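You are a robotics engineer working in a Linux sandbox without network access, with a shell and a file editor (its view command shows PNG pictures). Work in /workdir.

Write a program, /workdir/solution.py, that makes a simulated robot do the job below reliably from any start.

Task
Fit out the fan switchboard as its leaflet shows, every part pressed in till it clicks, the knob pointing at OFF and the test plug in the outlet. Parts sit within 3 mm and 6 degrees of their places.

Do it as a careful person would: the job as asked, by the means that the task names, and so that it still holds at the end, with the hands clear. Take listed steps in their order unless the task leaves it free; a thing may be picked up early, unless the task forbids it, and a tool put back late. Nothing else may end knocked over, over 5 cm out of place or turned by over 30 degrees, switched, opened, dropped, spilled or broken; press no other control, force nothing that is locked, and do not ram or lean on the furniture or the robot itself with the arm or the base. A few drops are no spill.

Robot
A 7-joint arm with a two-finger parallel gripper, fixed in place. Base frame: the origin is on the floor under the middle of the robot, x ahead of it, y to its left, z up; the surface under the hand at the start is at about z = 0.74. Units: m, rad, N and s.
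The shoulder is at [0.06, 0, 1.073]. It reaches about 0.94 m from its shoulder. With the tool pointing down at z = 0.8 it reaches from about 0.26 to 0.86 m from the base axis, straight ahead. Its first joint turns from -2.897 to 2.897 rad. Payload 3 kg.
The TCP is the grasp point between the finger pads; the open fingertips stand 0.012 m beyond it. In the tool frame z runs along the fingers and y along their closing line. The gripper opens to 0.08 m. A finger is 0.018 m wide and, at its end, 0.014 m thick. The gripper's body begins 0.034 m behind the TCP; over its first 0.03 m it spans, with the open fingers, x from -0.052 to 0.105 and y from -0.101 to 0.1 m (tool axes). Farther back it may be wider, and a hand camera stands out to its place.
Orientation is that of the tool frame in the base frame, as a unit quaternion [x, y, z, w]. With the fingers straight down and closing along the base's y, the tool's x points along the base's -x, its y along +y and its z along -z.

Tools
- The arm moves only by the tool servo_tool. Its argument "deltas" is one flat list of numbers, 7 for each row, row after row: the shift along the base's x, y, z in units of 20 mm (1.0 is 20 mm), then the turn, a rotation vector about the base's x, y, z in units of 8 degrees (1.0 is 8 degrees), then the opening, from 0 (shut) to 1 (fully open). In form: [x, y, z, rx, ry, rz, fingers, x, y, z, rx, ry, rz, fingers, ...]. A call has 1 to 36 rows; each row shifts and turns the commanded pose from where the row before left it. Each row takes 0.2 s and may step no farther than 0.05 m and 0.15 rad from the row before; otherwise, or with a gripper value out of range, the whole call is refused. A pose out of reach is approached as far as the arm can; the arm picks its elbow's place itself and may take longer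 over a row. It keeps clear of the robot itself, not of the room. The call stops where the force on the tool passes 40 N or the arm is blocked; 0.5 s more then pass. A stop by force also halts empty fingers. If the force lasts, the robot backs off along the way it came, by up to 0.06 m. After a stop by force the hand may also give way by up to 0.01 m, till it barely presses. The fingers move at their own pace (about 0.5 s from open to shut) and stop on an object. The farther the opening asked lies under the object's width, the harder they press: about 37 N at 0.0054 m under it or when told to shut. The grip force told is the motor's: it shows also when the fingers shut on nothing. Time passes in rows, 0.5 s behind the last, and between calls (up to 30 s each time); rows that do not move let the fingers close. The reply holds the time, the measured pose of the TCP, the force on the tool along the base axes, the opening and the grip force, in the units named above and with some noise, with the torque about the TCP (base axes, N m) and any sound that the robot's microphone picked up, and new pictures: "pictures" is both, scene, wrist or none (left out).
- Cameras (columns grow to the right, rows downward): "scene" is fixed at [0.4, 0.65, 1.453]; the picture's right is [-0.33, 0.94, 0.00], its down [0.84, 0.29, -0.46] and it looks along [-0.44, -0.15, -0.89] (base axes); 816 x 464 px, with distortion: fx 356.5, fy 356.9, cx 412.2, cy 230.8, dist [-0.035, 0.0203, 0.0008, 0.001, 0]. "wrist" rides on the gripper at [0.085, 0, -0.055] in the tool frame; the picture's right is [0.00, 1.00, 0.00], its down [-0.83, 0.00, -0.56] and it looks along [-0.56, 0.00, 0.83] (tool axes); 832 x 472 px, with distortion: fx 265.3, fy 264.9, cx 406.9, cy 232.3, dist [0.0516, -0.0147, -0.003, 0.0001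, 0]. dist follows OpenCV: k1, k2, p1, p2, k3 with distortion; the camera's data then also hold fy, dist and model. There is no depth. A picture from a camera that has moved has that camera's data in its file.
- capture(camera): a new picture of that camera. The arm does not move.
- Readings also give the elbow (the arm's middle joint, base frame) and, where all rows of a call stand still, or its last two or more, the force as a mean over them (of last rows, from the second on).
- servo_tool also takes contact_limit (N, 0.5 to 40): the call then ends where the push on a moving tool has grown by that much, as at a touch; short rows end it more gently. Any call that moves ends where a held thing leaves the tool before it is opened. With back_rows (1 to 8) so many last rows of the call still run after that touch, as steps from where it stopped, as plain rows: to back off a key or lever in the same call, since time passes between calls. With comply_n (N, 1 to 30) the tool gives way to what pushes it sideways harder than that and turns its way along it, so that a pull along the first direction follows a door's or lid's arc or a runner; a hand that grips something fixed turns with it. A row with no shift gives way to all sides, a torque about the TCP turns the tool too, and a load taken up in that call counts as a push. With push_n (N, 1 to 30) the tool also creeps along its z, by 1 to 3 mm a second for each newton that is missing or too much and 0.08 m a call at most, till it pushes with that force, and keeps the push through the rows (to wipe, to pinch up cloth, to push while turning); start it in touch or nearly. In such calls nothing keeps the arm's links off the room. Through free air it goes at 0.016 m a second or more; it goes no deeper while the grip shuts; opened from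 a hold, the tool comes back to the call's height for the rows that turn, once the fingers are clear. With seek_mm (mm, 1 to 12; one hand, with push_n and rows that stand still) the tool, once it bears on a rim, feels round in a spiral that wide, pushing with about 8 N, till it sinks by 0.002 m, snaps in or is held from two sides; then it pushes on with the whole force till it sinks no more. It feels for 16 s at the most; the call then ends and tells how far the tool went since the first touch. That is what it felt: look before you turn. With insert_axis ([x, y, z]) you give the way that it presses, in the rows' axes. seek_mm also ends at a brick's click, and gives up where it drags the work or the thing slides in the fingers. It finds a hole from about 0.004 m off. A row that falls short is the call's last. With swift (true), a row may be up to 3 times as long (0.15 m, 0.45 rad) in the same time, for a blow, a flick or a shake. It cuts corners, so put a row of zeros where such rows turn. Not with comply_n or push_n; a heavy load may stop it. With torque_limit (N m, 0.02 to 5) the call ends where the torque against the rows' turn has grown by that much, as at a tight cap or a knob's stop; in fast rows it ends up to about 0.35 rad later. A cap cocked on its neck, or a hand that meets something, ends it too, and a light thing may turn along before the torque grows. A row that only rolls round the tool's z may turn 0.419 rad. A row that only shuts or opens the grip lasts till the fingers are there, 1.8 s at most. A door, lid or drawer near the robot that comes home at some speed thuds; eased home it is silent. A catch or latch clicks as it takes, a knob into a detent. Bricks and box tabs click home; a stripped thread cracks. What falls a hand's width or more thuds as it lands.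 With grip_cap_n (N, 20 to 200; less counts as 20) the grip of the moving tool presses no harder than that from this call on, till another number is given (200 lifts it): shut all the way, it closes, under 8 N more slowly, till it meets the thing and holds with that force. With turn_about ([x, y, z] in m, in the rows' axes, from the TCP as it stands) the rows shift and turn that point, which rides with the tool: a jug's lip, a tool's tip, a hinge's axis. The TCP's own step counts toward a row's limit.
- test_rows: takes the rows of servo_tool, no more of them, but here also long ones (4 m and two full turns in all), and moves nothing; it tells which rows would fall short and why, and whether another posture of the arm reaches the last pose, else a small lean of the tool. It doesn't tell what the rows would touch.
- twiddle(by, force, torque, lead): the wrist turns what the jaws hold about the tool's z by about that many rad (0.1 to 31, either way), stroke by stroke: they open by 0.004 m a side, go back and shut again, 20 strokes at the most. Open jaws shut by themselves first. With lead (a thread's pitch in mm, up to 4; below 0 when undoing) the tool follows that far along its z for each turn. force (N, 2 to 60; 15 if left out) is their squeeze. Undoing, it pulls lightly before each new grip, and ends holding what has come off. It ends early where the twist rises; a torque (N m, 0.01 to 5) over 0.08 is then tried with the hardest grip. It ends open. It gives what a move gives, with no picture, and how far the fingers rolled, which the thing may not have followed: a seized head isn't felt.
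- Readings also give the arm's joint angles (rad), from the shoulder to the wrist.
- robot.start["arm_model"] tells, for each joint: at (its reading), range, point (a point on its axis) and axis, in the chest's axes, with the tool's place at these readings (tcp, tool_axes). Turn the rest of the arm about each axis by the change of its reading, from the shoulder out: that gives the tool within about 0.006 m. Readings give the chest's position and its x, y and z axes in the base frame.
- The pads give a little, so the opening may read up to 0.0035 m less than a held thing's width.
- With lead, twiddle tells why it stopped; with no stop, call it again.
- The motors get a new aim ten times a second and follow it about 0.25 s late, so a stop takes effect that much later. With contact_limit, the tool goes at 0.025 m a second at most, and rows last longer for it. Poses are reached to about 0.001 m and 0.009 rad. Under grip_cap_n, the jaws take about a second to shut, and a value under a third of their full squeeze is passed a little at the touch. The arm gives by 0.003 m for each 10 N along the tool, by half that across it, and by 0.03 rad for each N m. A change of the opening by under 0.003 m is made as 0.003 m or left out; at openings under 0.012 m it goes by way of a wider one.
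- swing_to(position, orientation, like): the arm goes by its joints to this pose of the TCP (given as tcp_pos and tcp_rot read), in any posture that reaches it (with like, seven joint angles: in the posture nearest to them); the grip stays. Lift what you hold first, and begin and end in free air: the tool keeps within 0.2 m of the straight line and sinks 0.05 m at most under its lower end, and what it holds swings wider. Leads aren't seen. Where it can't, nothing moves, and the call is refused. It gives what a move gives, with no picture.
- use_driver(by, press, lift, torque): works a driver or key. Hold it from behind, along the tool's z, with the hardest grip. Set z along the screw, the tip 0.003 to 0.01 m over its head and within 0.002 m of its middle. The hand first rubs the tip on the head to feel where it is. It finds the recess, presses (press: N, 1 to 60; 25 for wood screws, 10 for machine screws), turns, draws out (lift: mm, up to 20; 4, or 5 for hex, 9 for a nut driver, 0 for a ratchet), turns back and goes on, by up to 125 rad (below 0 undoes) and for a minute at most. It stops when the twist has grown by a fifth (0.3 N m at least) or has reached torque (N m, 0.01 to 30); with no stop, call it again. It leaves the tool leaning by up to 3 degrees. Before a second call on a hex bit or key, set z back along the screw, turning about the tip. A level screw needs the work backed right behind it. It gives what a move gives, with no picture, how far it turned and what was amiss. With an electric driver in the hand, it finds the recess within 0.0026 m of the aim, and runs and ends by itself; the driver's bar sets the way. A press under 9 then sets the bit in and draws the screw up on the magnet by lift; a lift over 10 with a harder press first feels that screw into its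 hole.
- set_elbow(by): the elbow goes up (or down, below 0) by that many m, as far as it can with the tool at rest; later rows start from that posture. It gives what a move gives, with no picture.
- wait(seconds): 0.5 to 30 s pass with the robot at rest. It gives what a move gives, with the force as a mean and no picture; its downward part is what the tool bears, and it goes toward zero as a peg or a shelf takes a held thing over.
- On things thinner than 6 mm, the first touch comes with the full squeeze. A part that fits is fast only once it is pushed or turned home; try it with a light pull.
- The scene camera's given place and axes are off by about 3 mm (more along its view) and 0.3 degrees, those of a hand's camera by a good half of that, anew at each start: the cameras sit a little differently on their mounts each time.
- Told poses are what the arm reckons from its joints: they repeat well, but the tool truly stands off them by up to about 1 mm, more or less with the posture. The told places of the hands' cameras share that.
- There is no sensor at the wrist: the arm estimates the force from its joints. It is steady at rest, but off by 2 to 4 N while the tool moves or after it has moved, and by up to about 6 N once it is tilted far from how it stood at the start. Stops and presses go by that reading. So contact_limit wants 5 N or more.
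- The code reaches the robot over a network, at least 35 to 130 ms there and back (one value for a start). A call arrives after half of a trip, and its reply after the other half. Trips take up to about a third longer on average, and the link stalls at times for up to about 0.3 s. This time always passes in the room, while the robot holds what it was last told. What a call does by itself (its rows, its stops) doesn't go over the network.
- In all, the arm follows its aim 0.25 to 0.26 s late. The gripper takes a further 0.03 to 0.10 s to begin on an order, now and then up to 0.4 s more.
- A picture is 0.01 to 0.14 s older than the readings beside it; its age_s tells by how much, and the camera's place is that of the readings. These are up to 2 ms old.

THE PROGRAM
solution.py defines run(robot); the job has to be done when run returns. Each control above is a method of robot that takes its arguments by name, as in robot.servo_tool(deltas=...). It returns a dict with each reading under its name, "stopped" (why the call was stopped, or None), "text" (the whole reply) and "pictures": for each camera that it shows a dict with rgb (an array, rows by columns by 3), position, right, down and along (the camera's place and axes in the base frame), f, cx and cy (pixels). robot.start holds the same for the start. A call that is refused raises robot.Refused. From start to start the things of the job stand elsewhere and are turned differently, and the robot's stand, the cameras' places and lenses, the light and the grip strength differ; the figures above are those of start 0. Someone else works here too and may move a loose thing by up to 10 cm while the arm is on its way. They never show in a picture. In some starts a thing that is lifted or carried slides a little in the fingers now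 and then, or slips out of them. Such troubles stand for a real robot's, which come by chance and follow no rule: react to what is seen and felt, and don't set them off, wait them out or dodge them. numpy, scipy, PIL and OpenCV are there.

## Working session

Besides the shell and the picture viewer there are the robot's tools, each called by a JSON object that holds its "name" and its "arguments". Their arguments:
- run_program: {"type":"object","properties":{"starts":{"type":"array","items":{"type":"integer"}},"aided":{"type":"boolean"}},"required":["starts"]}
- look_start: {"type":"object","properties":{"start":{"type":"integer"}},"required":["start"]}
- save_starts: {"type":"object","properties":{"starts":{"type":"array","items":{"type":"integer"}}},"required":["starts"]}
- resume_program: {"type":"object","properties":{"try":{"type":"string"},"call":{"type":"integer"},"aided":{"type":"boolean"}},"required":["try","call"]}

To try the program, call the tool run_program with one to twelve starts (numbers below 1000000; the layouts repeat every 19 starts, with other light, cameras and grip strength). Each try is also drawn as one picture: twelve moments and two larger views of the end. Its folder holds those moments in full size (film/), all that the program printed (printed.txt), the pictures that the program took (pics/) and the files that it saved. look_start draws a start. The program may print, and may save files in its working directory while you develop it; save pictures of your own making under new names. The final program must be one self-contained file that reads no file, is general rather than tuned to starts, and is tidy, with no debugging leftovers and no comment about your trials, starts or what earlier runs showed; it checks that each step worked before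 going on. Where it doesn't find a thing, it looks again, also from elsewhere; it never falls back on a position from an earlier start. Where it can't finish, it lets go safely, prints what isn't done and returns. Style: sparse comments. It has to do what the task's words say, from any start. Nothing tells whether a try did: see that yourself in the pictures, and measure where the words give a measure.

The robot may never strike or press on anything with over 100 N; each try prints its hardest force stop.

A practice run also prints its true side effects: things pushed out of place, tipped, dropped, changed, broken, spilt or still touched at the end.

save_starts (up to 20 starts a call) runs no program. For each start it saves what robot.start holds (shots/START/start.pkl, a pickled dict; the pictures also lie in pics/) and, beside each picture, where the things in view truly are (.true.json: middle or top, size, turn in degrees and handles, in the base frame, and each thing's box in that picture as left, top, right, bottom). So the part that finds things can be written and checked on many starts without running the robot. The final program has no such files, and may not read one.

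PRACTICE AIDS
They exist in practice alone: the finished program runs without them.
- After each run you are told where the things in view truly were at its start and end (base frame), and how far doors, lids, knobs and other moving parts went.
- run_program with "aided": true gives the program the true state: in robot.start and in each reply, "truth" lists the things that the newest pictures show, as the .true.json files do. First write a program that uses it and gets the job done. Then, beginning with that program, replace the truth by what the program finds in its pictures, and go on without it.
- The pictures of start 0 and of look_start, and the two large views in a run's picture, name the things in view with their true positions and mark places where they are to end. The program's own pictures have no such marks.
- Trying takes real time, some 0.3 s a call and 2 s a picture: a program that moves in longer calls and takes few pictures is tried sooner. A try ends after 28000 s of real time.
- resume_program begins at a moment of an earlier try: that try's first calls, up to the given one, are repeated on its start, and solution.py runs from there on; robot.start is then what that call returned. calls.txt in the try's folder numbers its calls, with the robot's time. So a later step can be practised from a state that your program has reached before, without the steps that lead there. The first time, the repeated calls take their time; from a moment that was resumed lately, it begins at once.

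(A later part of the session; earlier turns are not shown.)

```bash
cd /workdir; cat src/a_base.py src/b_shapes.py
```

```text
"""Fits out the fan switchboard: modules, cover frame, speed knob and test plug."""
from dataclasses import dataclass, field
from functools import cached_property
from itertools import product, repeat

import cv2
import numpy as np
from numpy.linalg import inv, norm
from scipy.ndimage import median_filter
from scipy.spatial import ConvexHull
from scipy.spatial.transform import Rotation

MM = 1e-3
DEG = np.pi / 180
X, Y, Z = np.eye(3)
TABLE = 0.74
DOWN = np.diag([-1.0, 1.0, -1.0, 1.0])
HALF_TURN = np.diag([-1.0, -1.0, 1.0, 1.0])


class Trouble(Exception):
    """A step that cannot be finished."""


# ---------------------------------------------------------------- poses

def pose(shift=(0, 0, 0), turn=(0, 0, 0)):
    shift, turn = np.broadcast_arrays(np.asarray(shift, float), np.asarray(turn, float))
    out = np.zeros(shift.shape[:-1] + (4, 4))
    out[..., :3, :3] = Rotation.from_rotvec(turn.reshape(-1, 3).copy()).as_matrix().reshape(
        out[..., :3, :3].shape)
    out[..., :3, 3] = shift
    out[..., 3, 3] = 1
    return out


def apply(frame, points):
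    return points @ frame[:3, :3].T + frame[:3, 3]


def unit(vectors):
    return vectors / np.maximum(norm(vectors, axis=-1, keepdims=True), 1e-12)


def turn_between(start, end):
    return Rotation.from_matrix(end[:3, :3] @ start[:3, :3].T).as_rotvec()


def nudged(frame, shift=(0, 0, 0), turn=(0, 0, 0)):
    """The frame shifted, and turned about its own origin, along the base's axes."""
    return pose(frame[..., :3, 3] + shift, turn) @ pose(-frame[..., :3, 3]) @ frame


def apply_each(frames, points):
    return points @ frames[..., :3, :3].swapaxes(-1, -2) + frames[..., None, :3, 3]


def at_height(frame, height):
    return nudged(frame, Z * (height - frame[2, 3]))


def hand_pose(place, heading, pitch=0.0):
    """Fingers down and the camera facing the heading; a pitch below 0 looks more steeply."""
    return pose(place, Z * heading) @ pose(turn=-Y * pitch) @ DOWN


# ---------------------------------------------------------------- shapes (sizes in mm)

MAT, BLACK, GREY, WHITE, RED, ORANGE, YELLOW = range(7)


def box(width, depth, x=0, y=0):
    return np.array([[1, 1], [-1, 1], [-1, -1], [1, -1]]) * [width / 2, depth / 2] + [x, y]


def disc(size, x=0, y=0):
    angles = np.linspace(0, 2 * np.pi, 12 if size < 10 else 24, endpoint=False)
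    return np.c_[np.cos(angles), np.sin(angles)] * size / 2 + [x, y]


def wrapped(*outlines):
    points = np.vstack(outlines)
    return points[ConvexHull(points).vertices]


def raised(points, height):
    return np.c_[points, np.full(len(points), height)] * MM


def side_normals(outline):
    along = unit(np.roll(outline, -1, 0) - outline)
    return np.c_[along[:, 1], -along[:, 0], np.zeros(len(outline))]


def within(outline, points):
    normals = side_normals(outline)[:, :2]
    return (points @ normals.T < (normals * outline).sum(1)).all(1)


def spaced(low, high, step):
    count = max(1, round((high - low) / step))
    return low + (high - low) * (np.arange(count) + 0.5) / count


def grid(*axes):
    return np.stack(np.meshgrid(*axes, indexing="ij"), -1)


def filling(outline, step):
    low, high = outline.min(0), outline.max(0)
    points = grid(spaced(low[0], high[0], step), spaced(low[1], high[1], step)).reshape(-1, 2)
    return points[within(outline, points)]


@dataclass(eq=False)
class Shape:
    """Upright prisms (outline, bottom, top, colour) with flat marks (outline, height, tone)."""
    solids: list
    marks: list = field(default_factory=list)
    face: tuple = None
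    turns: int = 1

    def joined(self, other, shift):
        x, y, z = shift / MM
        return Shape(self.solids + [(o + [x, y], low + z, top + z, colour)
                                    for o, low, top, colour in other.solids],
                     self.marks + [(o + [x, y], at + z, tone) for o, at, tone in other.marks])

    @cached_property
    def blocks(self):
        return [np.vstack([raised(o, low), raised(o, top)]) for o, low, top, _ in self.solids]

    @cached_property
    def corners(self):
        return np.vstack(self.blocks)

    @cached_property
    def middle(self):
        return (self.corners.min(0) + self.corners.max(0)) / 2

    @cached_property
    def radius(self):
        return norm(self.corners - self.middle, axis=1).max()

    @cached_property
    def planes(self):
        normals, offsets = [], []
        for outline, low, top, _ in self.solids:
            sides = side_normals(outline)
            normals.append(np.vstack([sides, Z, -Z]))
            offsets.append(np.r_[(sides[:, :2] * outline).sum(1), top, -low] * MM)
        firsts = np.cumsum([0] + [len(n) for n in normals[:-1]])
        return np.vstack(normals), np.concatenate(offsets), firsts

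    def holds(self, points):
        normals, offsets, firsts = self.planes
        return (np.maximum.reduceat(points @ normals.T - offsets, firsts, 1) < 0).any(1)

    def hides(self, points, eye):
        normals, offsets, firsts = self.planes
        rate = (eye - points) @ normals.T
        reach = (offsets - 0.1 * MM - points @ normals.T) / np.where(rate == 0, 1e-12, rate)
        enter = np.maximum.reduceat(np.where(rate < 0, reach, 0), firsts, 1)
        leave = np.minimum.reduceat(np.where(rate >= 0, reach, 1), firsts, 1)
        return (np.maximum(enter, 0) < np.minimum(leave, 1)).any(1)

    @cached_property
    def edges(self):
        """Points on the edges, their directions and the normals of the two faces."""
        lines = []
        for outline, low, top, _ in self.solids:
            sides, under, over = side_normals(outline), raised(outline, low), raised(outline, top)
            lines += zip(over, np.roll(over, -1, 0), sides, repeat(Z))
            lines += zip(under, np.roll(under, -1, 0), sides, repeat(-Z))
            lines += zip(under, over, sides, np.roll(sides, 1, 0))
        for outline, height, tone in self.marks:
            if tone < 0:
                ring = raised(outline, height)
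                lines += zip(ring, np.roll(ring, -1, 0), repeat(Z), repeat(Z))
        step = 1.5 * MM + self.radius / 60
        rows = np.array([[a + unit(b - a) * at, unit(b - a), first, second]
                         for a, b, first, second in lines for at in spaced(0, norm(b - a), step)])
        beside = [self.holds(rows[:, 0] + (rows[:, i] - rows[:, 5 - i] / 2) * 0.2 * MM)
                  for i in (2, 3)]
        upright = rows[:, 1, 2] != 0
        return rows[~np.where(upright, beside[0] | beside[1], beside[0])].transpose(1, 0, 2)

    @cached_property
    def skin(self):
        """Points spread evenly over the faces, with their normals and colours."""
        rows = []
        step = 2.5 * MM + self.radius / 12
        for outline, low, top, colour in self.solids:
            for height, normal in ((top, Z), (low, -Z)):
                rows += [[*p, *normal, colour] for p in raised(filling(outline, step / MM), height)]
            along = np.roll(outline, -1, 0) - outline
            marks = np.r_[0, np.cumsum(norm(along, axis=1))]
            for at in spaced(0, marks[-1], step / MM):
                i = np.searchsorted(marks, at) - 1
                x, y = (outline[i] + unit(along[i]) * (at - marks[i])) * MM
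                rows += [[x, y, z, *side_normals(outline)[i], colour]
                         for z in spaced(low * MM, top * MM, step)]
        rows = np.array(rows)
        rows = rows[~self.holds(rows[:, :3] + rows[:, 3:6] * 0.3 * MM)]
        return rows[:, :3], rows[:, 3:6], rows[:, 6].astype(int)

    @cached_property
    def pattern(self):
        """A grid over the marked face, which points lie on it, and their tones at each turn."""
        outline, height = self.face
        steps = spaced(outline.min(), outline.max(), 0.8)
        points = grid(steps, steps, [height]).reshape(-1, 3)
        on_face = within(outline, points[:, :2])
        turns = pose(turn=Z * np.linspace(0, 2 * np.pi, self.turns, endpoint=False)[:, None])
        tones = [sum(tone * within(mark, turned[:, :2]) for mark, _, tone in self.marks)
                 for turned in apply_each(inv(turns), points[on_face])]
        return points.reshape(len(steps), -1, 3) * MM, on_face, turns, np.array(tones, float)


def module(width, colour, *extras, **details):
    head, body = (box(width, 45), 17.8, 29, colour), (box(width - 2.2, 40), 0, 17.8, BLACK)
    return Shape([head, body, *extras], **details)


BAYS = ((-78.25, 19.5), (-56.25, 20), (-33.75, 20), (0, 42.5), (33.75, 20), (68.25, 41.5))
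HOLES = ((7.5, 0, 13), (5.5, -9.5, -9), (5.5, 9.5, -9))
FIGURES = [box(13, 5, 0, 17.3)] + [box(4.5, 7, x, y) for x in (-15.8, 15.8) for y in (-11, 11)]

BOARD = Shape([(box(231, 91.5), -1, 0, GREY), (box(234.5, 94.5), -22, -1, WHITE),
               (box(234.5, 94.5), -32, -22, BLACK), (box(270.5, 113), -39.5, -32, YELLOW)],
              [(box(width, 41, x), 0, -1) for x, width in BAYS])
FUSE = module(21.4, BLACK, (disc(14.4), 29, 36.3, BLACK))
LAMP = module(21.4, RED, (box(15, 30), 29, 31, RED))
SWITCH = module(21.6, WHITE, (box(18, 36), 29, 32.5, WHITE))
REGULATOR = module(44.2, GREY, (disc(6), 29, 39, GREY), face=(box(41, 41), 29), turns=4,
                   marks=[(outline, 29, 1) for outline in FIGURES])
OUTLET = module(44.5, WHITE, face=(box(38, 38), 29), turns=4,
                marks=[(disc(*hole), 29, -1) for hole in HOLES])
FRAME = Shape([(outline, 0, 9, YELLOW) for side in (-1, 1) for outline in
               (box(235, 24.15, 0, side * 35.425), box(26.75, 46.7, side * 104.125))])
KNOB = Shape([(disc(24), 0, 16.5, WHITE)], [(box(2.2, 9, 0, 5.7), 17.9, -1)],
             face=(disc(21), 17.9), turns=180)
PLUG = Shape([(wrapped(*(disc(16, *at) for at in ((11, -12), (-11, -12), (5, 12), (-5, 12)))),
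               17, 43, ORANGE), *((disc(size - 1, x, y), 1, 17, YELLOW) for size, x, y in HOLES)],
             [(disc(6, x, -8), 43.5, -1) for x in (-9, 0, 9)], face=(disc(27), 43.5), turns=24)


def finger_blocks(gap):
    """The corners of each finger's pad and link, in the tool's frame."""
    pad = [(y, z) for y in (0, 14) for z in (-6, 12)]
    link = [(8, -6), (14, -6), (13, -22), (27, -22), (13, -40), (27, -40)]
    return [np.array([(x, side * (y + gap / 2 / MM), z) for y, z in profile for x in (-9.5, 9.5)])
            * MM for profile in (pad, link) for side in (-1, 1)]
```

```bash
cd /workdir; cat src/c_vision.py
```

```text
# ---------------------------------------------------------------- vision

# Ranges of hue in degrees, of strength and of lightness beside the mat, for each colour.
COLOURS = {MAT: ((112, 190), (0.12, 0.5), (-1.1, 9)),
           BLACK: ((-999, 999), (-1, 0.25), (-9, -0.35)),
           GREY: ((-999, 999), (-1, 0.15), (-0.85, 0.45)),
           WHITE: ((-999, 999), (-1, 0.15), (-0.1, 9)),
           RED: ((-20, 22), (0.18, 9), (-9, 9)),
           ORANGE: ((22, 58), (0.22, 9), (-9, 9)),
           YELLOW: ((50, 102), (0.1, 0.8), (-1.2, 9))}
CHANCE = np.random.default_rng(0)


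def between(values, limits, softness):
    low, high = limits
    return np.clip(np.minimum(values - low, high - values) / softness + 0.5, 0, 1)


def sample(image, pixels, method=cv2.INTER_LINEAR):
    pixels = pixels.astype(np.float32)
    return cv2.remap(image, pixels[..., 0], pixels[..., 1], method, borderMode=cv2.BORDER_REPLICATE)


class View:
    """A picture of the hand's camera with the distortion taken out."""

    def __init__(self, picture, tool, opening, mount):
        self.told = pose(picture["position"], Rotation.from_matrix(
            np.column_stack([picture[k] for k in ("right", "down", "along")])).as_rotvec())
        self.tool, self.mount = tool, mount
        self.lens = np.array([[picture["f"], 0, picture["cx"]],
                              [0, picture.get("fy", picture["f"]), picture["cy"]], [0, 0, 1]])
        rgb = np.asarray(picture["rgb"], np.float32)
        self.size = np.array(rgb.shape[1::-1])
        source = np.dstack(cv2.initUndistortRectifyMap(
            self.lens, np.array(picture.get("dist", [0.0] * 5)), None, self.lens,
            tuple(self.size), cv2.CV_32FC1))
        self.rgb = sample(rgb, source, cv2.INTER_CUBIC).clip(0, 255)
        self.tones = cv2.GaussianBlur(100 * np.log(self.rgb + 40), (0, 0), 0.5)
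        self.inside = ((source > 3) & (source < self.size - 4)).all(-1)
        self.inside[-32:] = False
        self.fingers = [apply(tool, block) for block in finger_blocks(opening)]

    @property
    def camera(self):
        return self.told @ self.mount

    @property
    def eye(self):
        return self.camera[:3, 3]

    def pixels(self, seen):
        return (seen / np.maximum(seen[..., 2:], 1e-3)) @ self.lens[:2].T

    def project(self, points):
        return self.pixels(apply(inv(self.camera), points))

    def cover(self, blocks, margin):
        mask = np.zeros(self.inside.shape, np.uint8)
        for block in blocks:
            outline = self.project(block).clip(-2000, 3000).round().astype(np.int32)
            cv2.fillConvexPoly(mask, cv2.convexHull(outline), 1)
        return cv2.dilate(mask, np.ones((2 * margin + 1,) * 2)) > 0

    @cached_property
    def usable(self):
        usable = self.inside & ~self.cover(self.fingers, 3 if self.mount[:3, 3].any() else 8)
        usable[[0, -1]] = usable[:, [0, -1]] = False
        return usable

    @cached_property
    def colours(self):
        """How well each pixel suits each colour. The green mat sets the white balance."""
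        red, green, blue = cv2.split(np.log(cv2.GaussianBlur(self.rgb, (0, 0), 0.8) + 6))
        tints = np.dstack([red - green, blue - green, (red + green + blue) / 3])
        some = tints[self.usable][::11]
        greenness = np.minimum(-some[:, 0], 0.05 - some[:, 1])
        mat = np.median(some[greenness >= np.percentile(greenness, 94)], 0)
        for _ in range(3):
            mat = np.median(some[norm(some[:, :2] - mat[:2], axis=1) < 0.08], 0)
        warm, cool, lightness = cv2.split(tints - mat - np.float32([0.21, 0.13, 0]))
        hue = (np.arctan2(-cool, warm) / DEG + 90) % 360 - 90
        strength = np.hypot(warm, cool)
        shares = np.dstack([between(hue, hues, 14) * between(strength, strengths, 0.08)
                            * between(lightness, lights, 0.6)
                            for hues, strengths, lights in COLOURS.values()])
        shares[..., 1:] -= shares[..., :1]
        return shares * self.usable[..., None]

    def cells(self, pixels):
        cells = (pixels + 0.5).clip(0, self.size - 1).astype(int)
        return cells[..., 1], cells[..., 0]

    def shows(self, points):
        return self.usable[self.cells(self.project(points))]

    def nearest_edges(self, pixels, across, reach):
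        """How far across each point the best edge lies, and how sure it is."""
        steps = np.arange(-reach - 1, reach + 1.01, 0.25)
        line = pixels[:, None] + steps[:, None] * across[:, None]
        along = (across[:, ::-1] * [-1.3, 1.3])[:, None]
        profile = sum(sample(self.tones, line + k * along, cv2.INTER_CUBIC) for k in (-1, 0, 1)) / 3
        slope = norm(profile[:, 4:] - profile[:, :-4], axis=2)
        before, here, after, steps = slope[:, :-2], slope[:, 1:-1], slope[:, 2:], steps[3:-3]
        merit = ((here >= before) & (here > after)) * np.sqrt(here) * np.exp(
            -0.5 * (steps / (0.6 * reach)) ** 2)
        best = np.arange(len(merit)), merit.argmax(1)
        bend = np.minimum((before - 2 * here + after)[best], -1e-6)
        offset = steps[best[1]] + 0.25 * np.clip((before - after)[best] / bend / 2, -0.5, 0.5)
        return offset, (merit[best] > 0) * np.clip((here[best] - 2) / 10, 0, 1)


def visible_edges(shape, place, view, others):
    points, along, first, second = shape.edges
    eye = apply(inv(place), view.eye)
    sight = unit(eye - points)
    facing, other_facing = (sight * first).sum(1), (sight * second).sum(1)
    rounded = ((first * second).sum(1) > 0.8) & (along[:, 2] != 0)
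    seen = np.where(rounded, facing * other_facing < 0, np.maximum(facing, other_facing) > 0)
    seen &= view.shows(apply(place, points))
    for thing, where in [(shape, place), *others]:
        seen[seen] = ~thing.hides(apply(inv(where) @ place, points[seen]),
                                  apply(inv(where), view.eye))
    return points[seen], along[seen]


def match_edges(shape, views, model, spread, others=(), reaches=(4, 3, 2, 1.5, 1.2)):
    """Finds the amounts for which model(amounts), a place and a camera mount, fits the edges.

    Also tells what share of the edges in view were found."""
    amounts, agreement = np.zeros(len(spread)), 0.0
    for reach in reaches:
        placings = [model(amounts + step) for step in np.vstack([0 * spread, np.diag(spread) / 100])]
        misses, slopes, weights = [], [], []
        for view in views:
            points, along = visible_edges(shape, placings[0][0], view, others)
            if not len(points):
                continue
            frames = [inv(view.told @ mount) @ place for place, mount in placings]
            pixels = np.array([view.pixels(apply(frame, points)) for frame in frames])
            along = unit(view.pixels(apply(frames[0], points + along * 1e-4)) - pixels[0])
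            across = along[:, ::-1] * [-1, 1]
            miss, weight = view.nearest_edges(pixels[0], across, reach)
            misses.append(miss)
            weights.append(weight)
            slopes.append(100 * ((pixels[1:] - pixels[0]) * across).sum(2).T)
        if sum(map(len, misses)) < 15:
            return amounts, 0.0
        miss, slope, sure = map(np.concatenate, (misses, slopes, weights))
        step = np.zeros(len(spread))
        for _ in range(5):
            weighted = slope.T * sure / (1 + ((miss - slope @ step) / (0.3 * reach)) ** 2)
            step = np.linalg.solve(weighted @ slope + np.eye(len(step)),
                                   weighted @ miss - amounts / spread)
        amounts = amounts + step * spread
        agreement = np.mean((sure > 0.2) & (np.abs(miss - slope @ step) < 0.6))
    return amounts, agreement


def leeway(shift, turn):
    return np.r_[np.broadcast_to(shift, 3) * MM, np.broadcast_to(turn, 3) * DEG]


def displaced(place, amounts, about):
    return about @ pose(amounts[..., :3], amounts[..., 3:]) @ inv(about) @ place


def fit(shape, place, views, spread, others=(), tool=None, **options):
    """The place, within about that spread, at which the shape's edges fit the views.

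    The spread is along the base's axes, or along those of the tool that holds the shape."""
    about = pose(apply(place, shape.middle)) if tool is None else tool
    amounts, agreement = match_edges(
        shape, views, lambda a: (displaced(place, a, about), views[0].mount), spread, others,
        **options)
    return displaced(place, amounts, about), agreement


def colour_match(shape, places, views, every=1):
    """For each place: how much of the shape's skin shows its colour, and how much is in view."""
    points, normals, colours = (part[::every] for part in shape.skin)
    match, area = np.zeros((2, len(places)))
    for view in views:
        frames = inv(view.camera) @ places
        sight = unit(frames[:, :3] @ np.r_[shape.middle, 1])
        facing = np.maximum(-np.einsum("ni,nij->nj", sight, frames[:, :3, :3]) @ normals.T, 0)
        image = (view.lens @ frames[:, :3]).astype(np.float32) @ np.float32(
            np.c_[points, np.ones(len(points))].T)
        cells = view.cells((image[:, :2] / np.maximum(image[:, 2:], 1e-3)).transpose(0, 2, 1))
        match += (facing * view.colours[(*cells, colours)]).sum(1)
        area += (facing * view.usable[cells]).sum(1)
    return match, area


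def colour_around(shape, middles, views):
    """How much the shape's main colour goes on outside it."""
    ring = raised(disc(2.3 * shape.radius / MM), 0)
    total, count = 0, 1e-6
    for view in views:
        cells = view.cells(view.pixels(apply(inv(view.camera), middles)[:, None] + ring))
        total = total + view.colours[(*cells, shape.solids[0][3])].clip(0).sum(1)
        count = count + view.usable[cells].sum(1)
    return total / count


def climb(shape, places, views, spread, tool=None, every=1, brood=20):
    """Moves each place by trial to where the colours match better."""
    for shrink in 0.72 ** np.arange(6):
        amounts = CHANCE.normal(size=(len(places), brood, 6)) * spread * shrink
        amounts *= CHANCE.random(amounts.shape) < 0.6
        amounts[:, 0] = 0
        pivots = pose(places[:, :3] @ np.r_[shape.middle, 1])[:, None] if tool is None else tool
        trials = displaced(places[:, None], amounts, pivots)
        match = colour_match(shape, trials.reshape(-1, 4, 4), views, every)[0].reshape(-1, brood)
        places = trials[np.arange(len(places)), match.argmax(1)]
    return places


def read_marks(shape, place, views, others=()):
    """The place turned about its z to suit the marks on its face, and how well they suit."""
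    points, on_face, turns, tones = shape.pattern
    marked = apply(place, points.reshape(-1, 3)[on_face])
    likeness, weights = np.zeros(shape.turns), 1e-6
    for view in views:
        seen = view.shows(marked)
        for thing, where in [(shape, place), *others]:
            seen &= ~thing.hides(apply(inv(where), marked), apply(inv(where), view.eye))
        sight = view.eye - marked.mean(0)
        if seen.mean() > 0.8 and unit(sight) @ place[:3, 2] > 0.25:
            green = sample(view.tones[..., 1], view.project(apply(place, points)))
            green.flat[~on_face] = np.median(green.flat[on_face])
            detail = (green - median_filter(green, 17)).flat[on_face][seen]
            limit = np.percentile(np.abs(detail), 95)
            weight = sight @ place[:3, 2] / norm(sight) ** 3
            likeness += weight * unit(tones[:, seen] - tones[:, seen].mean(1, keepdims=True)) @ unit(
                detail.clip(-limit, limit))
            weights += weight
    return place @ turns[likeness.argmax()], likeness.max() / weights


def along_pointer(place, view):
    """The knob's place, turned so that its y runs along the red pointer."""
    points = raised(filling(KNOB.face[0], 0.25), KNOB.face[1])
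    red, green, _ = sample(view.tones, view.project(apply(place, points))[None])[0].T
    redness = red - green - np.median(red - green)
    weights = np.clip(redness / np.percentile(redness, 98.5) - 0.4, 1e-9, 0.2)
    (xx, xy), (_, yy) = np.cov(points[:, :2].T, aweights=weights)
    return place @ pose(turn=Z * np.arctan2(-2 * xy, yy - xx) / 2)


def end_dividers(board, views):
    """How clearly a divider shows near each end of the empty board; only the fuse's end has one."""
    across = np.add.outer([-67.5, 67.5], [-3.5, 0, 3.5]).ravel()
    points = apply(board, grid(across, spaced(-15, 15, 2), [0])[:, :, 0] * MM)
    ridges = np.zeros(2)
    for view in views:
        green = sample(view.tones[..., 1], view.project(points)).reshape(2, 3, -1)
        seen = view.shows(points).reshape(2, 3, -1).all(1)
        ridges += ((green[:, 1] - np.maximum(green[:, 0], green[:, 2])) * seen).mean(1)
    return ridges


@dataclass
class Sighting:
    place: np.ndarray
    edges: float
    colour: float
    marks: float

    @property
    def merit(self):
        return self.edges + self.colour + 0.4 * (self.marks - 0.3) * (self.marks != 0)


def settle(shape, place, views, spread, others=(), tool=None):
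    """Fits the shape from a nearby place and tells how well it suits."""
    place, _ = fit(shape, place, views, spread, others, tool)
    marks = 0.0
    if tool is None and shape.face:
        place, marks = read_marks(shape, place, views, others)
    place, edges = fit(shape, place, views, spread / 2, others, tool, reaches=(2, 1.5, 1.2))
    if shape is KNOB and unit(views[0].eye - place[:3, 3]) @ place[:3, 2] > 0.4:
        place = along_pointer(place, views[0])
    match, area = colour_match(shape, place[None], views)
    in_view = sum(view.shows(apply(place, shape.corners)).mean() for view in views)
    return Sighting(place, edges, match[0] / (area[0] + 3) * min(4 * in_view / len(views), 1), marks)


def track(shape, places, views, likely, possible, others=(), tool=None):
    """Finds the shape again, within the likely spread of the first place if it can.

    A later place has to suit better, and one within the possible spread clearly better."""
    near = [settle(shape, place, views, likely, others, tool) for place in places]
    starts = np.array([places[0], places[-1], places[-1]])
    far = [settle(shape, start, views, possible, others, tool)
           for start in (places[0], *climb(shape, starts, views, possible, tool))]
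    doubts = [0] + [0.05] * (len(near) - 1) + [0.15] * len(far)
    return max(zip(near + far, doubts), key=lambda pair: pair[0].merit - pair[1])[0]


def best_views(views, points, count):
    def worth(view):
        sight = view.eye - points.mean(0)
        return view.shows(points).mean() ** 2 * sight[2] / norm(sight) ** 2
    return sorted(views, key=worth, reverse=True)[:count]


def distinct(items, same, count):
    kept = []
    for item in items:
        if len(kept) < count and not any(same(item, other) for other in kept):
            kept.append(item)
    return kept


def ways_up(shape):
    """The turns that put each side down on which the shape may lie; upright comes first."""
    sides = pose(turn=np.array([0 * X, X, -X, Y, -Y, 2 * X]) * np.pi / 2)
    return sides[:1] if shape.radius > 0.1 else sides


def set_on(shape, turns, spots):
    """Places with those turns at which the shape stands on the spots."""
    places = turns.copy()
    places[:, :3, 3] = spots - turns[:, :3, :3] @ shape.middle * [1, 1, 0]
    places[:, 2, 3] -= (turns[:, 2, :3] @ shape.corners.T).min(1)
    return places


def likely_spots(shape, spots, views, count):
    sides = ways_up(shape)
    turns = pose(turn=Z * CHANCE.uniform(0, 2 * np.pi, (len(spots), 1)))
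    places = set_on(shape, turns @ sides[CHANCE.integers(-8, len(sides), len(spots)).clip(0)], spots)
    picks = np.arange(len(spots))
    for apart, keep in ((0.012, 50), (min(1.3 * shape.radius, 0.05), count)):
        if len(picks) < len(spots):
            places[picks] = climb(shape, places[picks], views, leeway([6, 6, 0], [0, 0, 20]), every=4)
        middles = places[:, :3] @ np.r_[shape.middle, 1]
        match, area = colour_match(shape, places[picks], views, every=4)
        promise = match / (area + area.max() / 5) - colour_around(shape, middles[picks], views)
        order = np.argsort(-promise)[:500]
        picks = distinct(picks[order[promise[order] > promise.max() - 0.45]],
                         lambda i, j: norm(middles[i] - middles[j]) < apart, keep)
        picks = np.array(picks)
    return np.c_[middles[picks, :2], spots[picks, 2]]


def search(shape, spots, views, others=(), tries=4):
    """Looks for the shape on any of the spots, any way up; the best sightings come first."""
    sides = ways_up(shape)
    turns = (pose(turn=Z * np.arange(12)[:, None] * 30 * DEG)[:, None] @ sides).reshape(-1, 4, 4)
    step = leeway([4, 4, 2], [5, 5, 12] if len(sides) > 1 else [0, 0, 12])
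    found = []
    for spot in likely_spots(shape, spots, views, tries):
        near = best_views(views, spot + shape.corners - shape.middle * [1, 1, 0], 4)
        starts = climb(shape, set_on(shape, turns, spot), near, step, every=3)
        match = colour_match(shape, starts, near)[0]
        starts = starts[np.argsort(-match - 0.1 * np.abs(match) * (starts[:, 2, 2] > 0.9))[:12]]
        rough = [fit(shape, start, near[:3], leeway(3, 6), reaches=(6, 4, 2.5, 1.5))
                 for start in starts]
        rough.sort(key=lambda pair: -pair[1] - 0.1 * pair[0][2, 2])
        found += [settle(shape, start, near, leeway(3, 6), others) for start, _ in rough[:3]]
    return sorted(found, key=lambda sighting: -sighting.merit)
```

```bash
cd /workdir; cat src/d_arm.py src/e_parts.py src/f_bench.py src/g_plan.py
```

```text
# ---------------------------------------------------------------- arm

STIFFNESS = 3000.0
FIRM = 29.0


def swing_from_upright(tool):
    axis = np.cross(-Z, tool[..., :3, 2])
    return unit(axis) * lean(tool)[..., None]


def lean(tool):
    return np.arccos(np.clip(-tool[..., 2, 2], -1, 1))


def wrist_middle(tool):
    return np.arctan2(tool[..., 1, 3], tool[..., 0, 3]) + 42 * DEG


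def wrist_turn(tool):
    """How far the wrist is turned from the middle of its range."""
    ahead = -(pose(turn=-swing_from_upright(tool)) @ tool)[..., :2, 0]
    heading = np.arctan2(ahead[..., 1], ahead[..., 0])
    return (heading - wrist_middle(tool) + np.pi) % (2 * np.pi) - np.pi


def heading_and_tilt(tool):
    """The heading is unwound so that turning between two of them stays in the wrist's range."""
    heading = wrist_middle(tool) + wrist_turn(tool)
    return heading, apply(pose(turn=-Z * heading), swing_from_upright(tool))


def way_between(start, end, step=0.035, twist=0.14):
    (h0, t0), (h1, t1) = heading_and_tilt(start), heading_and_tilt(end)
    shift, turn = end[:3, 3] - start[:3, 3], turn_between(start, end)
    direct = norm(turn) < 0.1
    angle = norm(turn) if direct else abs(h1 - h0) + norm(t1 - t0)
    count = int(max(1, np.ceil(norm(shift) / step), np.ceil(angle / twist)))
    shares = np.arange(1, count + 1)[:, None] / count
    if direct:
        return nudged(start, shift * shares, turn * shares)
    return (pose(start[:3, 3] + shift * shares, Z * (h0 + (h1 - h0) * shares))
            @ pose(turn=t0 + (t1 - t0) * shares) @ DOWN)


def way_through(stops, **steps):
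    """Poses from the first stop to the last; each stop comes twice, so as not to be cut off."""
    way = [stops[0]]
    for stop in stops[1:]:
        if not np.allclose(way[-1], stop, atol=1e-5):
            way += [*way_between(way[-1], stop, **steps), stop]
    return np.array(way[:-1] if len(way) > 1 else way * 2)


class Arm:
    def __init__(self, robot):
        self.robot = robot
        self.state = robot.start
        self.gap = self.opening
        self.clicks = 0

    @property
    def tool(self):
        return pose(self.state["tcp_pos"], Rotation.from_quat(self.state["tcp_rot"]).as_rotvec())

    @property
    def opening(self):
        return self.state["opening"]

    @property
    def push(self):
        return self.state["ft_force"][2]

    def rows(self, way):
        return [float(value) for start, end in zip(way, way[1:]) for value in (
            *(end[:3, 3] - start[:3, 3]) / 0.02, *turn_between(start, end) / (8 * DEG),
            min(self.gap / 0.08, 1))]

    def follow(self, way, **options):
        """Runs through the poses and tells whether nothing stopped it."""
        for first in range(0, len(way) - 1, 36):
            self.state = self.robot.servo_tool(deltas=self.rows(way[first:first + 37]), **options)
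            self.clicks += any(line.startswith("heard") and ("snap" in line or "click" in line)
                               for line in self.state["text"].splitlines())
            if self.state["stopped"]:
                return False
        return True

    def move(self, *stops, step=0.035, **options):
        return self.follow(way_through([self.tool, *stops], step=step), **options)

    def shift(self, by, **options):
        return self.move(nudged(self.tool, by), **options)

    def stay(self, **options):
        return self.follow([self.tool] * 3, **options)

    def push_until_click(self, clicks):
        """Pushes down step by step, firmly at most; tells whether more clicks have been heard."""
        for _ in range(14):
            if self.clicks > clicks or self.push > FIRM or not self.shift(-Z * 2.5 * MM):
                break
        if self.push > 3:
            self.shift(Z * self.push / STIFFNESS)
        return self.clicks > clicks

    def set_gap(self, gap):
        self.gap = gap
        self.follow([self.tool] * 2)

    def reaches(self, *stops):
        way = [self.tool]
        for stop in stops:
            way += list(way_between(way[-1], stop, step=0.4, twist=0.7))
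        return "fall short" not in self.robot.test_rows(deltas=self.rows(way))["text"]


# ---------------------------------------------------------------- parts

GRIP = np.dtype([("tool", float, (4, 4)), ("point", float, 3), ("width", float), ("gap", float),
                 ("cost", float), ("seats", bool)])


def grips_round(point, heading, width, depths, seats=False, cost=0.0):
    """Grips from all round a closing line, with the tips going those depths beyond the point."""
    point = np.array(point) * MM
    return [(hand_pose(point, (heading + side) * DEG, pitch * DEG) @ pose(Z * (depth - 12) * MM),
             point, width * MM, (width + slack) * MM,
             cost + 0.12 * (depths[0] - depth) + 0.05 * (13 - slack), seats and pitch == 0)
            for side, pitch, depth, slack in product((0, 180), range(0, 360, 15), depths, (13, 7))]


def alike(grips, grip):
    return norm(grips.tool[:, :3, :3] - grip.tool[:3, :3], axis=(1, 2)) < 0.01


@dataclass(eq=False)
class Part:
    """The seat is in the board's frame; the part first meets the board a stroke above it.

    It can be pressed at the points (x, y, z, finger gap), and rights itself from its tilt."""
    name: str
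    shape: Shape
    seat: np.ndarray
    stroke: float
    grips: np.ndarray
    press_points: list
    reversible: bool = False
    tilt: float = 18 * DEG
    place: np.ndarray = None
    offered: bool = False
    presses: int = 0
    clicked: bool = False
    home: bool = False

    def likenesses(self, place):
        return place @ pose(turn=Z * np.pi * np.arange(1 + self.reversible)[:, None])

    def seen_from(self, goal):
        return max(inv(goal) @ self.likenesses(self.place), key=lambda offset: offset[0, 0])

    def misfit(self, goal):
        """The sideways shift, the rise of the highest corner and the turn against that place."""
        offset = self.seen_from(goal)
        moves = apply(offset, self.shape.corners) - self.shape.corners
        return (norm(moves.mean(0)[:2]), moves[:, 2].max(),
                norm(Rotation.from_matrix(offset[:3, :3]).as_rotvec()))


def parts_in_order():
    def part(name, shape, x, z, stroke, grips, press_points, **details):
        return Part(name, shape, pose(np.array([x, 0, z]) * MM), stroke * MM,
                    np.array(grips, GRIP).view(np.recarray), np.array(press_points) * MM, **details)

    def module_part(name, shape, x):
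        width = np.ptp(shape.corners[:, 0]) / MM
        grips = (grips_round((0, 0, 25), 0, 45, (4,), seats=True)
                 + grips_round((0, 0, 25), 0, 45, (-1,), cost=0.6)
                 + grips_round((0, 0, 25), 90, width, (4, -1)))
        return part(name, shape, x, -18, 18, grips, [(0, 0, 29, 38)], reversible=width < 30)

    frame_grips = grips_round((104.1, 0, 7), 90, 26.75, (2.5,), seats=True)
    for x, y in product((0, -60, 60), (-35.4, 35.4)):
        frame_grips += grips_round((x, y, 7), 0, 24.15, (2.5,), seats=x == 0, cost=abs(x) / 100)
    knob_grips = [grip for aside in range(-80, 90, 20) for grip in grips_round(
        (0, 0, 10), 90 + aside, 24, (4, 0), seats=True, cost=abs(aside) / 300)]
    plug_grips = (grips_round((0, 0, 30), 0, 40, (9, 3), seats=True)
                  + grips_round((0, -10, 30), 90, 38, (9, 3)))
    return [module_part("fuse", FUSE, -78.75), module_part("lamp", LAMP, -56.25),
            module_part("first switch", SWITCH, -33.75), module_part("second switch", SWITCH, 33.75),
            module_part("regulator", REGULATOR, 0), module_part("outlet", OUTLET, 67.5),
            part("cover frame", FRAME, 0, 0, 11, frame_grips,
                 [(x, 0, 9, 60) for x in (0, -70, 70)], reversible=True),
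            part("knob", KNOB, 0, 11, 10, knob_grips, [(0, 0, 17, 0)]),
            part("test plug", PLUG, 67.5, -6, 17, plug_grips, [(0, 0, 43, 0)], tilt=9 * DEG)]


# ---------------------------------------------------------------- the bench

CELL = 2 * MM
CELL_X, CELL_Y = np.arange(-0.42, 0.46, CELL), np.arange(-0.40, 0.46, CELL)
MARGINS = np.float32([0, 2, 4, 6, 8, 10, 14, 20]) * MM
LEAFLET_SLOPE = 2.0


def cell_of(points):
    return (np.rint((points[..., :2] - [CELL_X[0], CELL_Y[0]]) / CELL).astype(np.int32)
            .clip(0, [len(CELL_X) - 1, len(CELL_Y) - 1]))


def distance_to(cells):
    return cv2.distanceTransform(np.uint8(~cells), cv2.DIST_L2, 5) * CELL


def hand_lumps():
    """Lumps (x, y, z, half size, side on which it moves with the opening) that fill the hand."""
    finger = [(x, y, 12) for x in (-9, -3, 3, 9) for y in (0, 5, 10, 14)]
    finger += [(x, y, z) for x in (-9, 0, 9) for y, z in ((0, 3), (14, 3), (14, -6), (21, -14),
                                                          (27, -22))]
    body = [(x, y, -40) for x in np.linspace(-46, 46, 8) for y in np.linspace(-95, 95, 15)]
    body += [(x, y, z) for x in (-46, 46) for y in np.linspace(-95, 95, 7) for z in (-60, -85)]
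    camera = [(x, y, z) for x in (60, 73, 86, 99) for y in (-24, -8, 8, 24) for z in (-47, -75)]
    return np.array([(x * MM, side * y * MM, z * MM, 0, side) for x, y, z in finger for side in (-1, 1)]
                    + [(*np.multiply(point, MM), 8 * MM, 0) for point in body + camera])


HAND = hand_lumps()


class Relief:
    """Heights over the bench, for telling how much room there is round a point."""

    def __init__(self, frame, heights):
        self.to_bench = inv(frame)
        self.widened = np.dstack([cv2.dilate(np.float32(heights), cv2.getStructuringElement(
            cv2.MORPH_ELLIPSE, (2 * round(margin / CELL) + 1,) * 2)) for margin in MARGINS])

    def room(self, points):
        points = apply(self.to_bench, points)
        cells = cell_of(points)
        above = np.float32(points[..., 2:]) - self.widened[cells[..., 0], cells[..., 1]]
        return np.minimum(above, MARGINS).max(-1)

    def hand_room(self, tools, gaps):
        fingers = (tools[:, :3, 1] * np.reshape(gaps, (-1, 1)) / 2)[:, None] * HAND[:, 4:]
        room = (self.room(apply_each(tools, HAND[:, :3]) + fingers) - HAND[:, 3]).min(1)
        along = tools[:, :3, 2]
        inward = -tools[:, :3, 3] * [1, 1, 0]
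        inward = unit(inward - along * (inward * along).sum(1, keepdims=True))
        wrist = tools[:, :3, 3] - 0.21 * along + 0.088 * inward
        under_wrist = wrist[:, None] + raised(np.vstack([disc(9), disc(110)]), -65)
        return np.minimum(room, self.room(under_wrist).min(1))


class Bench:
    """Where things are. Its frame lies on the mat under the board, with y away from the robot."""

    def __init__(self, board, parts):
        self.board, self.parts = board, parts
        self.frame = board @ pose(Z * BOARD.corners[:, 2].min(),
                                  Z * np.pi * (board[:3, 1] @ board[:3, 3] < 0))
        self.floor = apply(self.frame, grid(CELL_X, CELL_Y, [0.0])[:, :, 0])
        self.mat = self.bare = np.ones(self.floor.shape[:2], bool)
        self.leaflets, self.clutter = np.zeros((2, *self.mat.shape))

    @property
    def assembly(self):
        shape = BOARD
        for part in self.parts:
            if part.home:
                shape = shape.joined(part.shape, part.seat[:3, 3])
        return shape

    def seat(self, part):
        return self.board @ part.seat

    def things(self, but=None):
        return [(self.assembly, self.board)] + [
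            (part.shape, part.place) for part in self.parts
            if part is not but and not part.home and part.place is not None]

    def heights(self, things):
        heights = np.zeros(self.mat.shape, np.float32)
        blocks = [apply(inv(self.frame) @ place, block) for shape, place in things
                  for block in shape.blocks]
        for block in sorted(blocks, key=lambda block: block[:, 2].max()):
            cv2.fillConvexPoly(heights, cv2.convexHull(cell_of(block)[:, ::-1].copy()),
                               block[:, 2].max())
        return heights

    def reliefs(self, but=None):
        """What is known to be in the way, and that together with what only may be."""
        known = np.maximum(self.heights(self.things(but)), self.leaflets)
        return Relief(self.frame, known), Relief(self.frame, np.maximum(known, self.clutter))

    def outline_mat(self, views):
        green = sum(view.colours[(*view.cells(view.project(self.floor)), MAT)] > 0.5
                    for view in views)
        green = cv2.morphologyEx(np.uint8(green > 0), cv2.MORPH_OPEN, np.ones((5, 5)))
        self.bare = green > 0
        self.mat = cv2.fillConvexPoly(0 * green, cv2.convexHull(cv2.findNonZero(green)), 1) > 0

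    def map_the_rest(self, views):
        """Finds the leaflets and other things by where they hide the mat."""
        things = self.things()
        levels = np.arange(0, 40, 6) * MM
        points = self.floor + Z * levels[:, None, None, None]
        green, strange = np.zeros((2, *points.shape[:-1]), int)
        for view in views:
            cells = view.cells(view.project(points))
            mat = view.colours[..., MAT] > 0.5
            known = view.cover([apply(place, block) for shape, place in things
                                for block in shape.blocks], 3)
            green += mat[cells]
            strange += (view.usable & ~mat & ~known)[cells]
        filled = np.cumprod((green == 0) & (strange >= 2), axis=0).sum(0)
        clutter = cv2.morphologyEx(np.float32(filled * 5.5 * MM), cv2.MORPH_OPEN, np.ones((3, 3)))
        self.clutter = np.where(self.mat, clutter, (0.35 * distance_to(self.mat)).clip(0, 0.04))

        bare = np.uint8((green[0] > strange[0]) | (self.heights(things) > 0))
        _, patches, sizes, _ = cv2.connectedComponentsWithStats(
            cv2.morphologyEx(bare, cv2.MORPH_OPEN, np.ones((3, 3))))
        bare = patches == 1 + sizes[1:, cv2.CC_STAT_AREA].argmax()
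        ends = np.where(bare, CELL_Y, -1).max(1)
        seen = (ends > 0.1) & (bare.sum(1) * CELL > 0.2)
        foot = np.interp(CELL_X, CELL_X[seen], median_filter(ends[seen], 75))
        self.leaflets = (LEAFLET_SLOPE * (CELL_Y - foot[:, None] + 3 * MM)).clip(0, 0.27)
        self.leaflets[:3] = np.maximum(self.leaflets[:3], 0.15)

    def spots(self):
        """Where loose parts may stand: on hidden patches of the mat, on all of it, or anywhere."""
        heights = self.heights(self.things()[:1])
        tops = self.floor + Z * heights[..., None]
        mat = self.mat & (heights < 0.03)
        patches = mat & ~self.bare & (distance_to(self.bare) < 0.03)
        return [tops[::step, ::step][cells[::step, ::step]]
                for cells, step in ((patches, 2), (mat, 3), (distance_to(self.mat) < 0.09, 3))]

    def free_spots(self, part, count):
        room = distance_to(self.heights(self.things(part)) + self.leaflets + self.clutter > 0)
        awkward = (0.3 * (abs(norm(self.floor[..., :2], axis=-1) - 0.53) - 0.12).clip(0)
                   + 0.3 * (CELL_Y - 0.08).clip(0)
                   + 0.03 * norm(self.floor - self.frame[:3, 3], axis=-1))
        merit = (room.clip(0, part.shape.radius + 0.03) - awkward)[::2, ::2].ravel()
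        spots = self.floor[::2, ::2].reshape(-1, 3)[np.argsort(-merit)[:3000]]
        return distinct(spots, lambda a, b: norm(a - b) < 0.06, count)


# ---------------------------------------------------------------- planning

HOVER = 0.045
REGRASP_COST = 2.5


def wrist_costs(tools):
    turn = np.abs(wrist_turn(tools))
    return np.where(turn < 170 * DEG, (turn / (170 * DEG)) ** 6 + (lean(tools) / (40 * DEG)) ** 2,
                    np.inf)


def grip_costs(reliefs, tools, grips):
    """How awkward each grip is with the tool at those poses."""
    costs = grips.cost + wrist_costs(tools)
    costs[(lean(tools) > 63 * DEG) | (np.abs(tools[:, 2, 1]) > 0.5)] = np.inf
    open_ = np.isfinite(costs)
    room, likely_room = (relief.hand_room(tools[open_], grips.gap[open_]) for relief in reliefs)
    costs[open_] += np.where(room > 1.9 * MM, 5 * np.exp(-room.clip(0) / (2 * MM)), np.inf)
    costs[open_] += ((np.minimum(room, 4 * MM) - likely_room) / (3 * MM)).clip(0)
    return costs


def taking(place, grips):
    """Tool poses for those grips. A closing line that is nearly level is made quite so."""
    tools, points = place @ grips.tool, apply(place, grips.point)
    slope = tools[..., 2:3, 1]
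    turn = unit(np.cross(Z, tools[..., :3, 1])) * np.arcsin(slope * (np.abs(slope) < 0.3))
    return pose(points, turn) @ pose(-points) @ tools


def setting_down(part, rest, held):
    """Tool poses that leave the part at rest; it is let go tilted where that spares the hand."""
    tools = rest @ held
    excess = (lean(tools) - 20 * DEG).clip(0, part.tilt)
    tools = nudged(tools, turn=-unit(swing_from_upright(tools)) * excess[:, None])
    lowest = apply_each(tools @ inv(held), part.shape.corners)[..., 2].min(1)
    return nudged(tools, Z * (apply(rest, part.shape.corners)[:, 2].min() - lowest[:, None]))


def resting_places(bench, part, relief):
    sides = ways_up(part.shape)
    turns = pose(turn=Z * np.arange(12)[:, None] * 30 * DEG)[:, None] @ sides
    turns = (pose(-bench.frame[:3, 3]) @ bench.frame @ turns).reshape(-1, 4, 4)
    rests = np.vstack([set_on(part.shape, turns, spot)
                       for spot in bench.free_spots(part, 18 // len(sides))])
    room = relief.room(apply_each(rests, part.shape.skin[0]) + Z * 0.01).min(1)
    return rests[room > 5 * MM]


def plan_move(bench, arm, part):
    """Chooses a grip, and a rest to set the part down at where it must be taken again first.

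    Returns the part's place as it is to be thought of, the grip, and the rest or None."""
    reliefs, grips = bench.reliefs(but=part), part.grips
    places = part.likenesses(part.place)
    picking = np.array([grip_costs(reliefs, taking(place, grips), grips) for place in places])
    ends = bench.seat(part) @ grips.tool
    seating = np.where(grips.seats, wrist_costs(ends), np.inf)
    rests, ends, onward = [None], [ends], [seating]

    if (picking + seating).min() > REGRASP_COST + 1:
        options = resting_places(bench, part, reliefs[1])
        releases = [setting_down(part, rest, grips.tool) for rest in options]
        leaving = np.array([grip_costs(reliefs, tools, grips) for tools in releases])
        retaking = np.array([grip_costs(reliefs, rest @ grips.tool, grips) for rest in options])
        still_to_go = seating
        for _ in range(3 * bool(len(options))):
            by_rest = REGRASP_COST + leaving + (retaking + still_to_go).min(1, keepdims=True)
            still_to_go = np.minimum(seating, by_rest.min(0))
        if len(options):
            rests, ends, onward = rests + list(options), ends + releases, onward + list(by_rest)

    totals = picking[:, None] + np.array(onward)
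    for _ in range(20):
        which, where, how = np.unravel_index(totals.argmin(), totals.shape)
        if np.isinf(totals.min()):
            break
        grasp, end = taking(places[which], grips[how]), ends[where][how]
        fetch = nudged(grasp, Z * HOVER), grasp, nudged(grasp, Z * HOVER)
        if arm.reaches(*fetch, nudged(end, Z * HOVER), end):
            return places[which], grips[how], rests[where]
        if arm.reaches(*fetch):
            totals[:, where, alike(grips, grips[how])] = np.inf
        else:
            totals[which, :, alike(grips, grips[how])] = np.inf
    raise Trouble(f"the hand finds no way to take the {part.name}")


def plan_route(bench, start, goal, gap, load):
    """Stops that take the hand, and the points of its load, up, across and down to the goal."""
    relief = bench.reliefs()[1]
    away = bench.frame[:3, 1]
    for lift, limit in sorted(product(np.arange(0, 0.16, 0.012), (0.3, 0.12, 0.06, 0, -0.06)),
                              key=lambda option: option[0] - 0.15 * option[1]):
        first, last = (at_height(end, max(start[2, 3], goal[2, 3]) + lift) for end in (start, goal))
        across = [first, *(nudged(end, -away * max(away @ (end - bench.frame)[:3, 3] - limit, 0))
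                           for end in (first, last)), last]
        way = way_through(across, step=0.008, twist=0.05)
        room = min(relief.hand_room(way, gap).min(), relief.room(apply_each(way, load)).min())
        if room > 9 * MM:
            break
    return [*across, goal]
```

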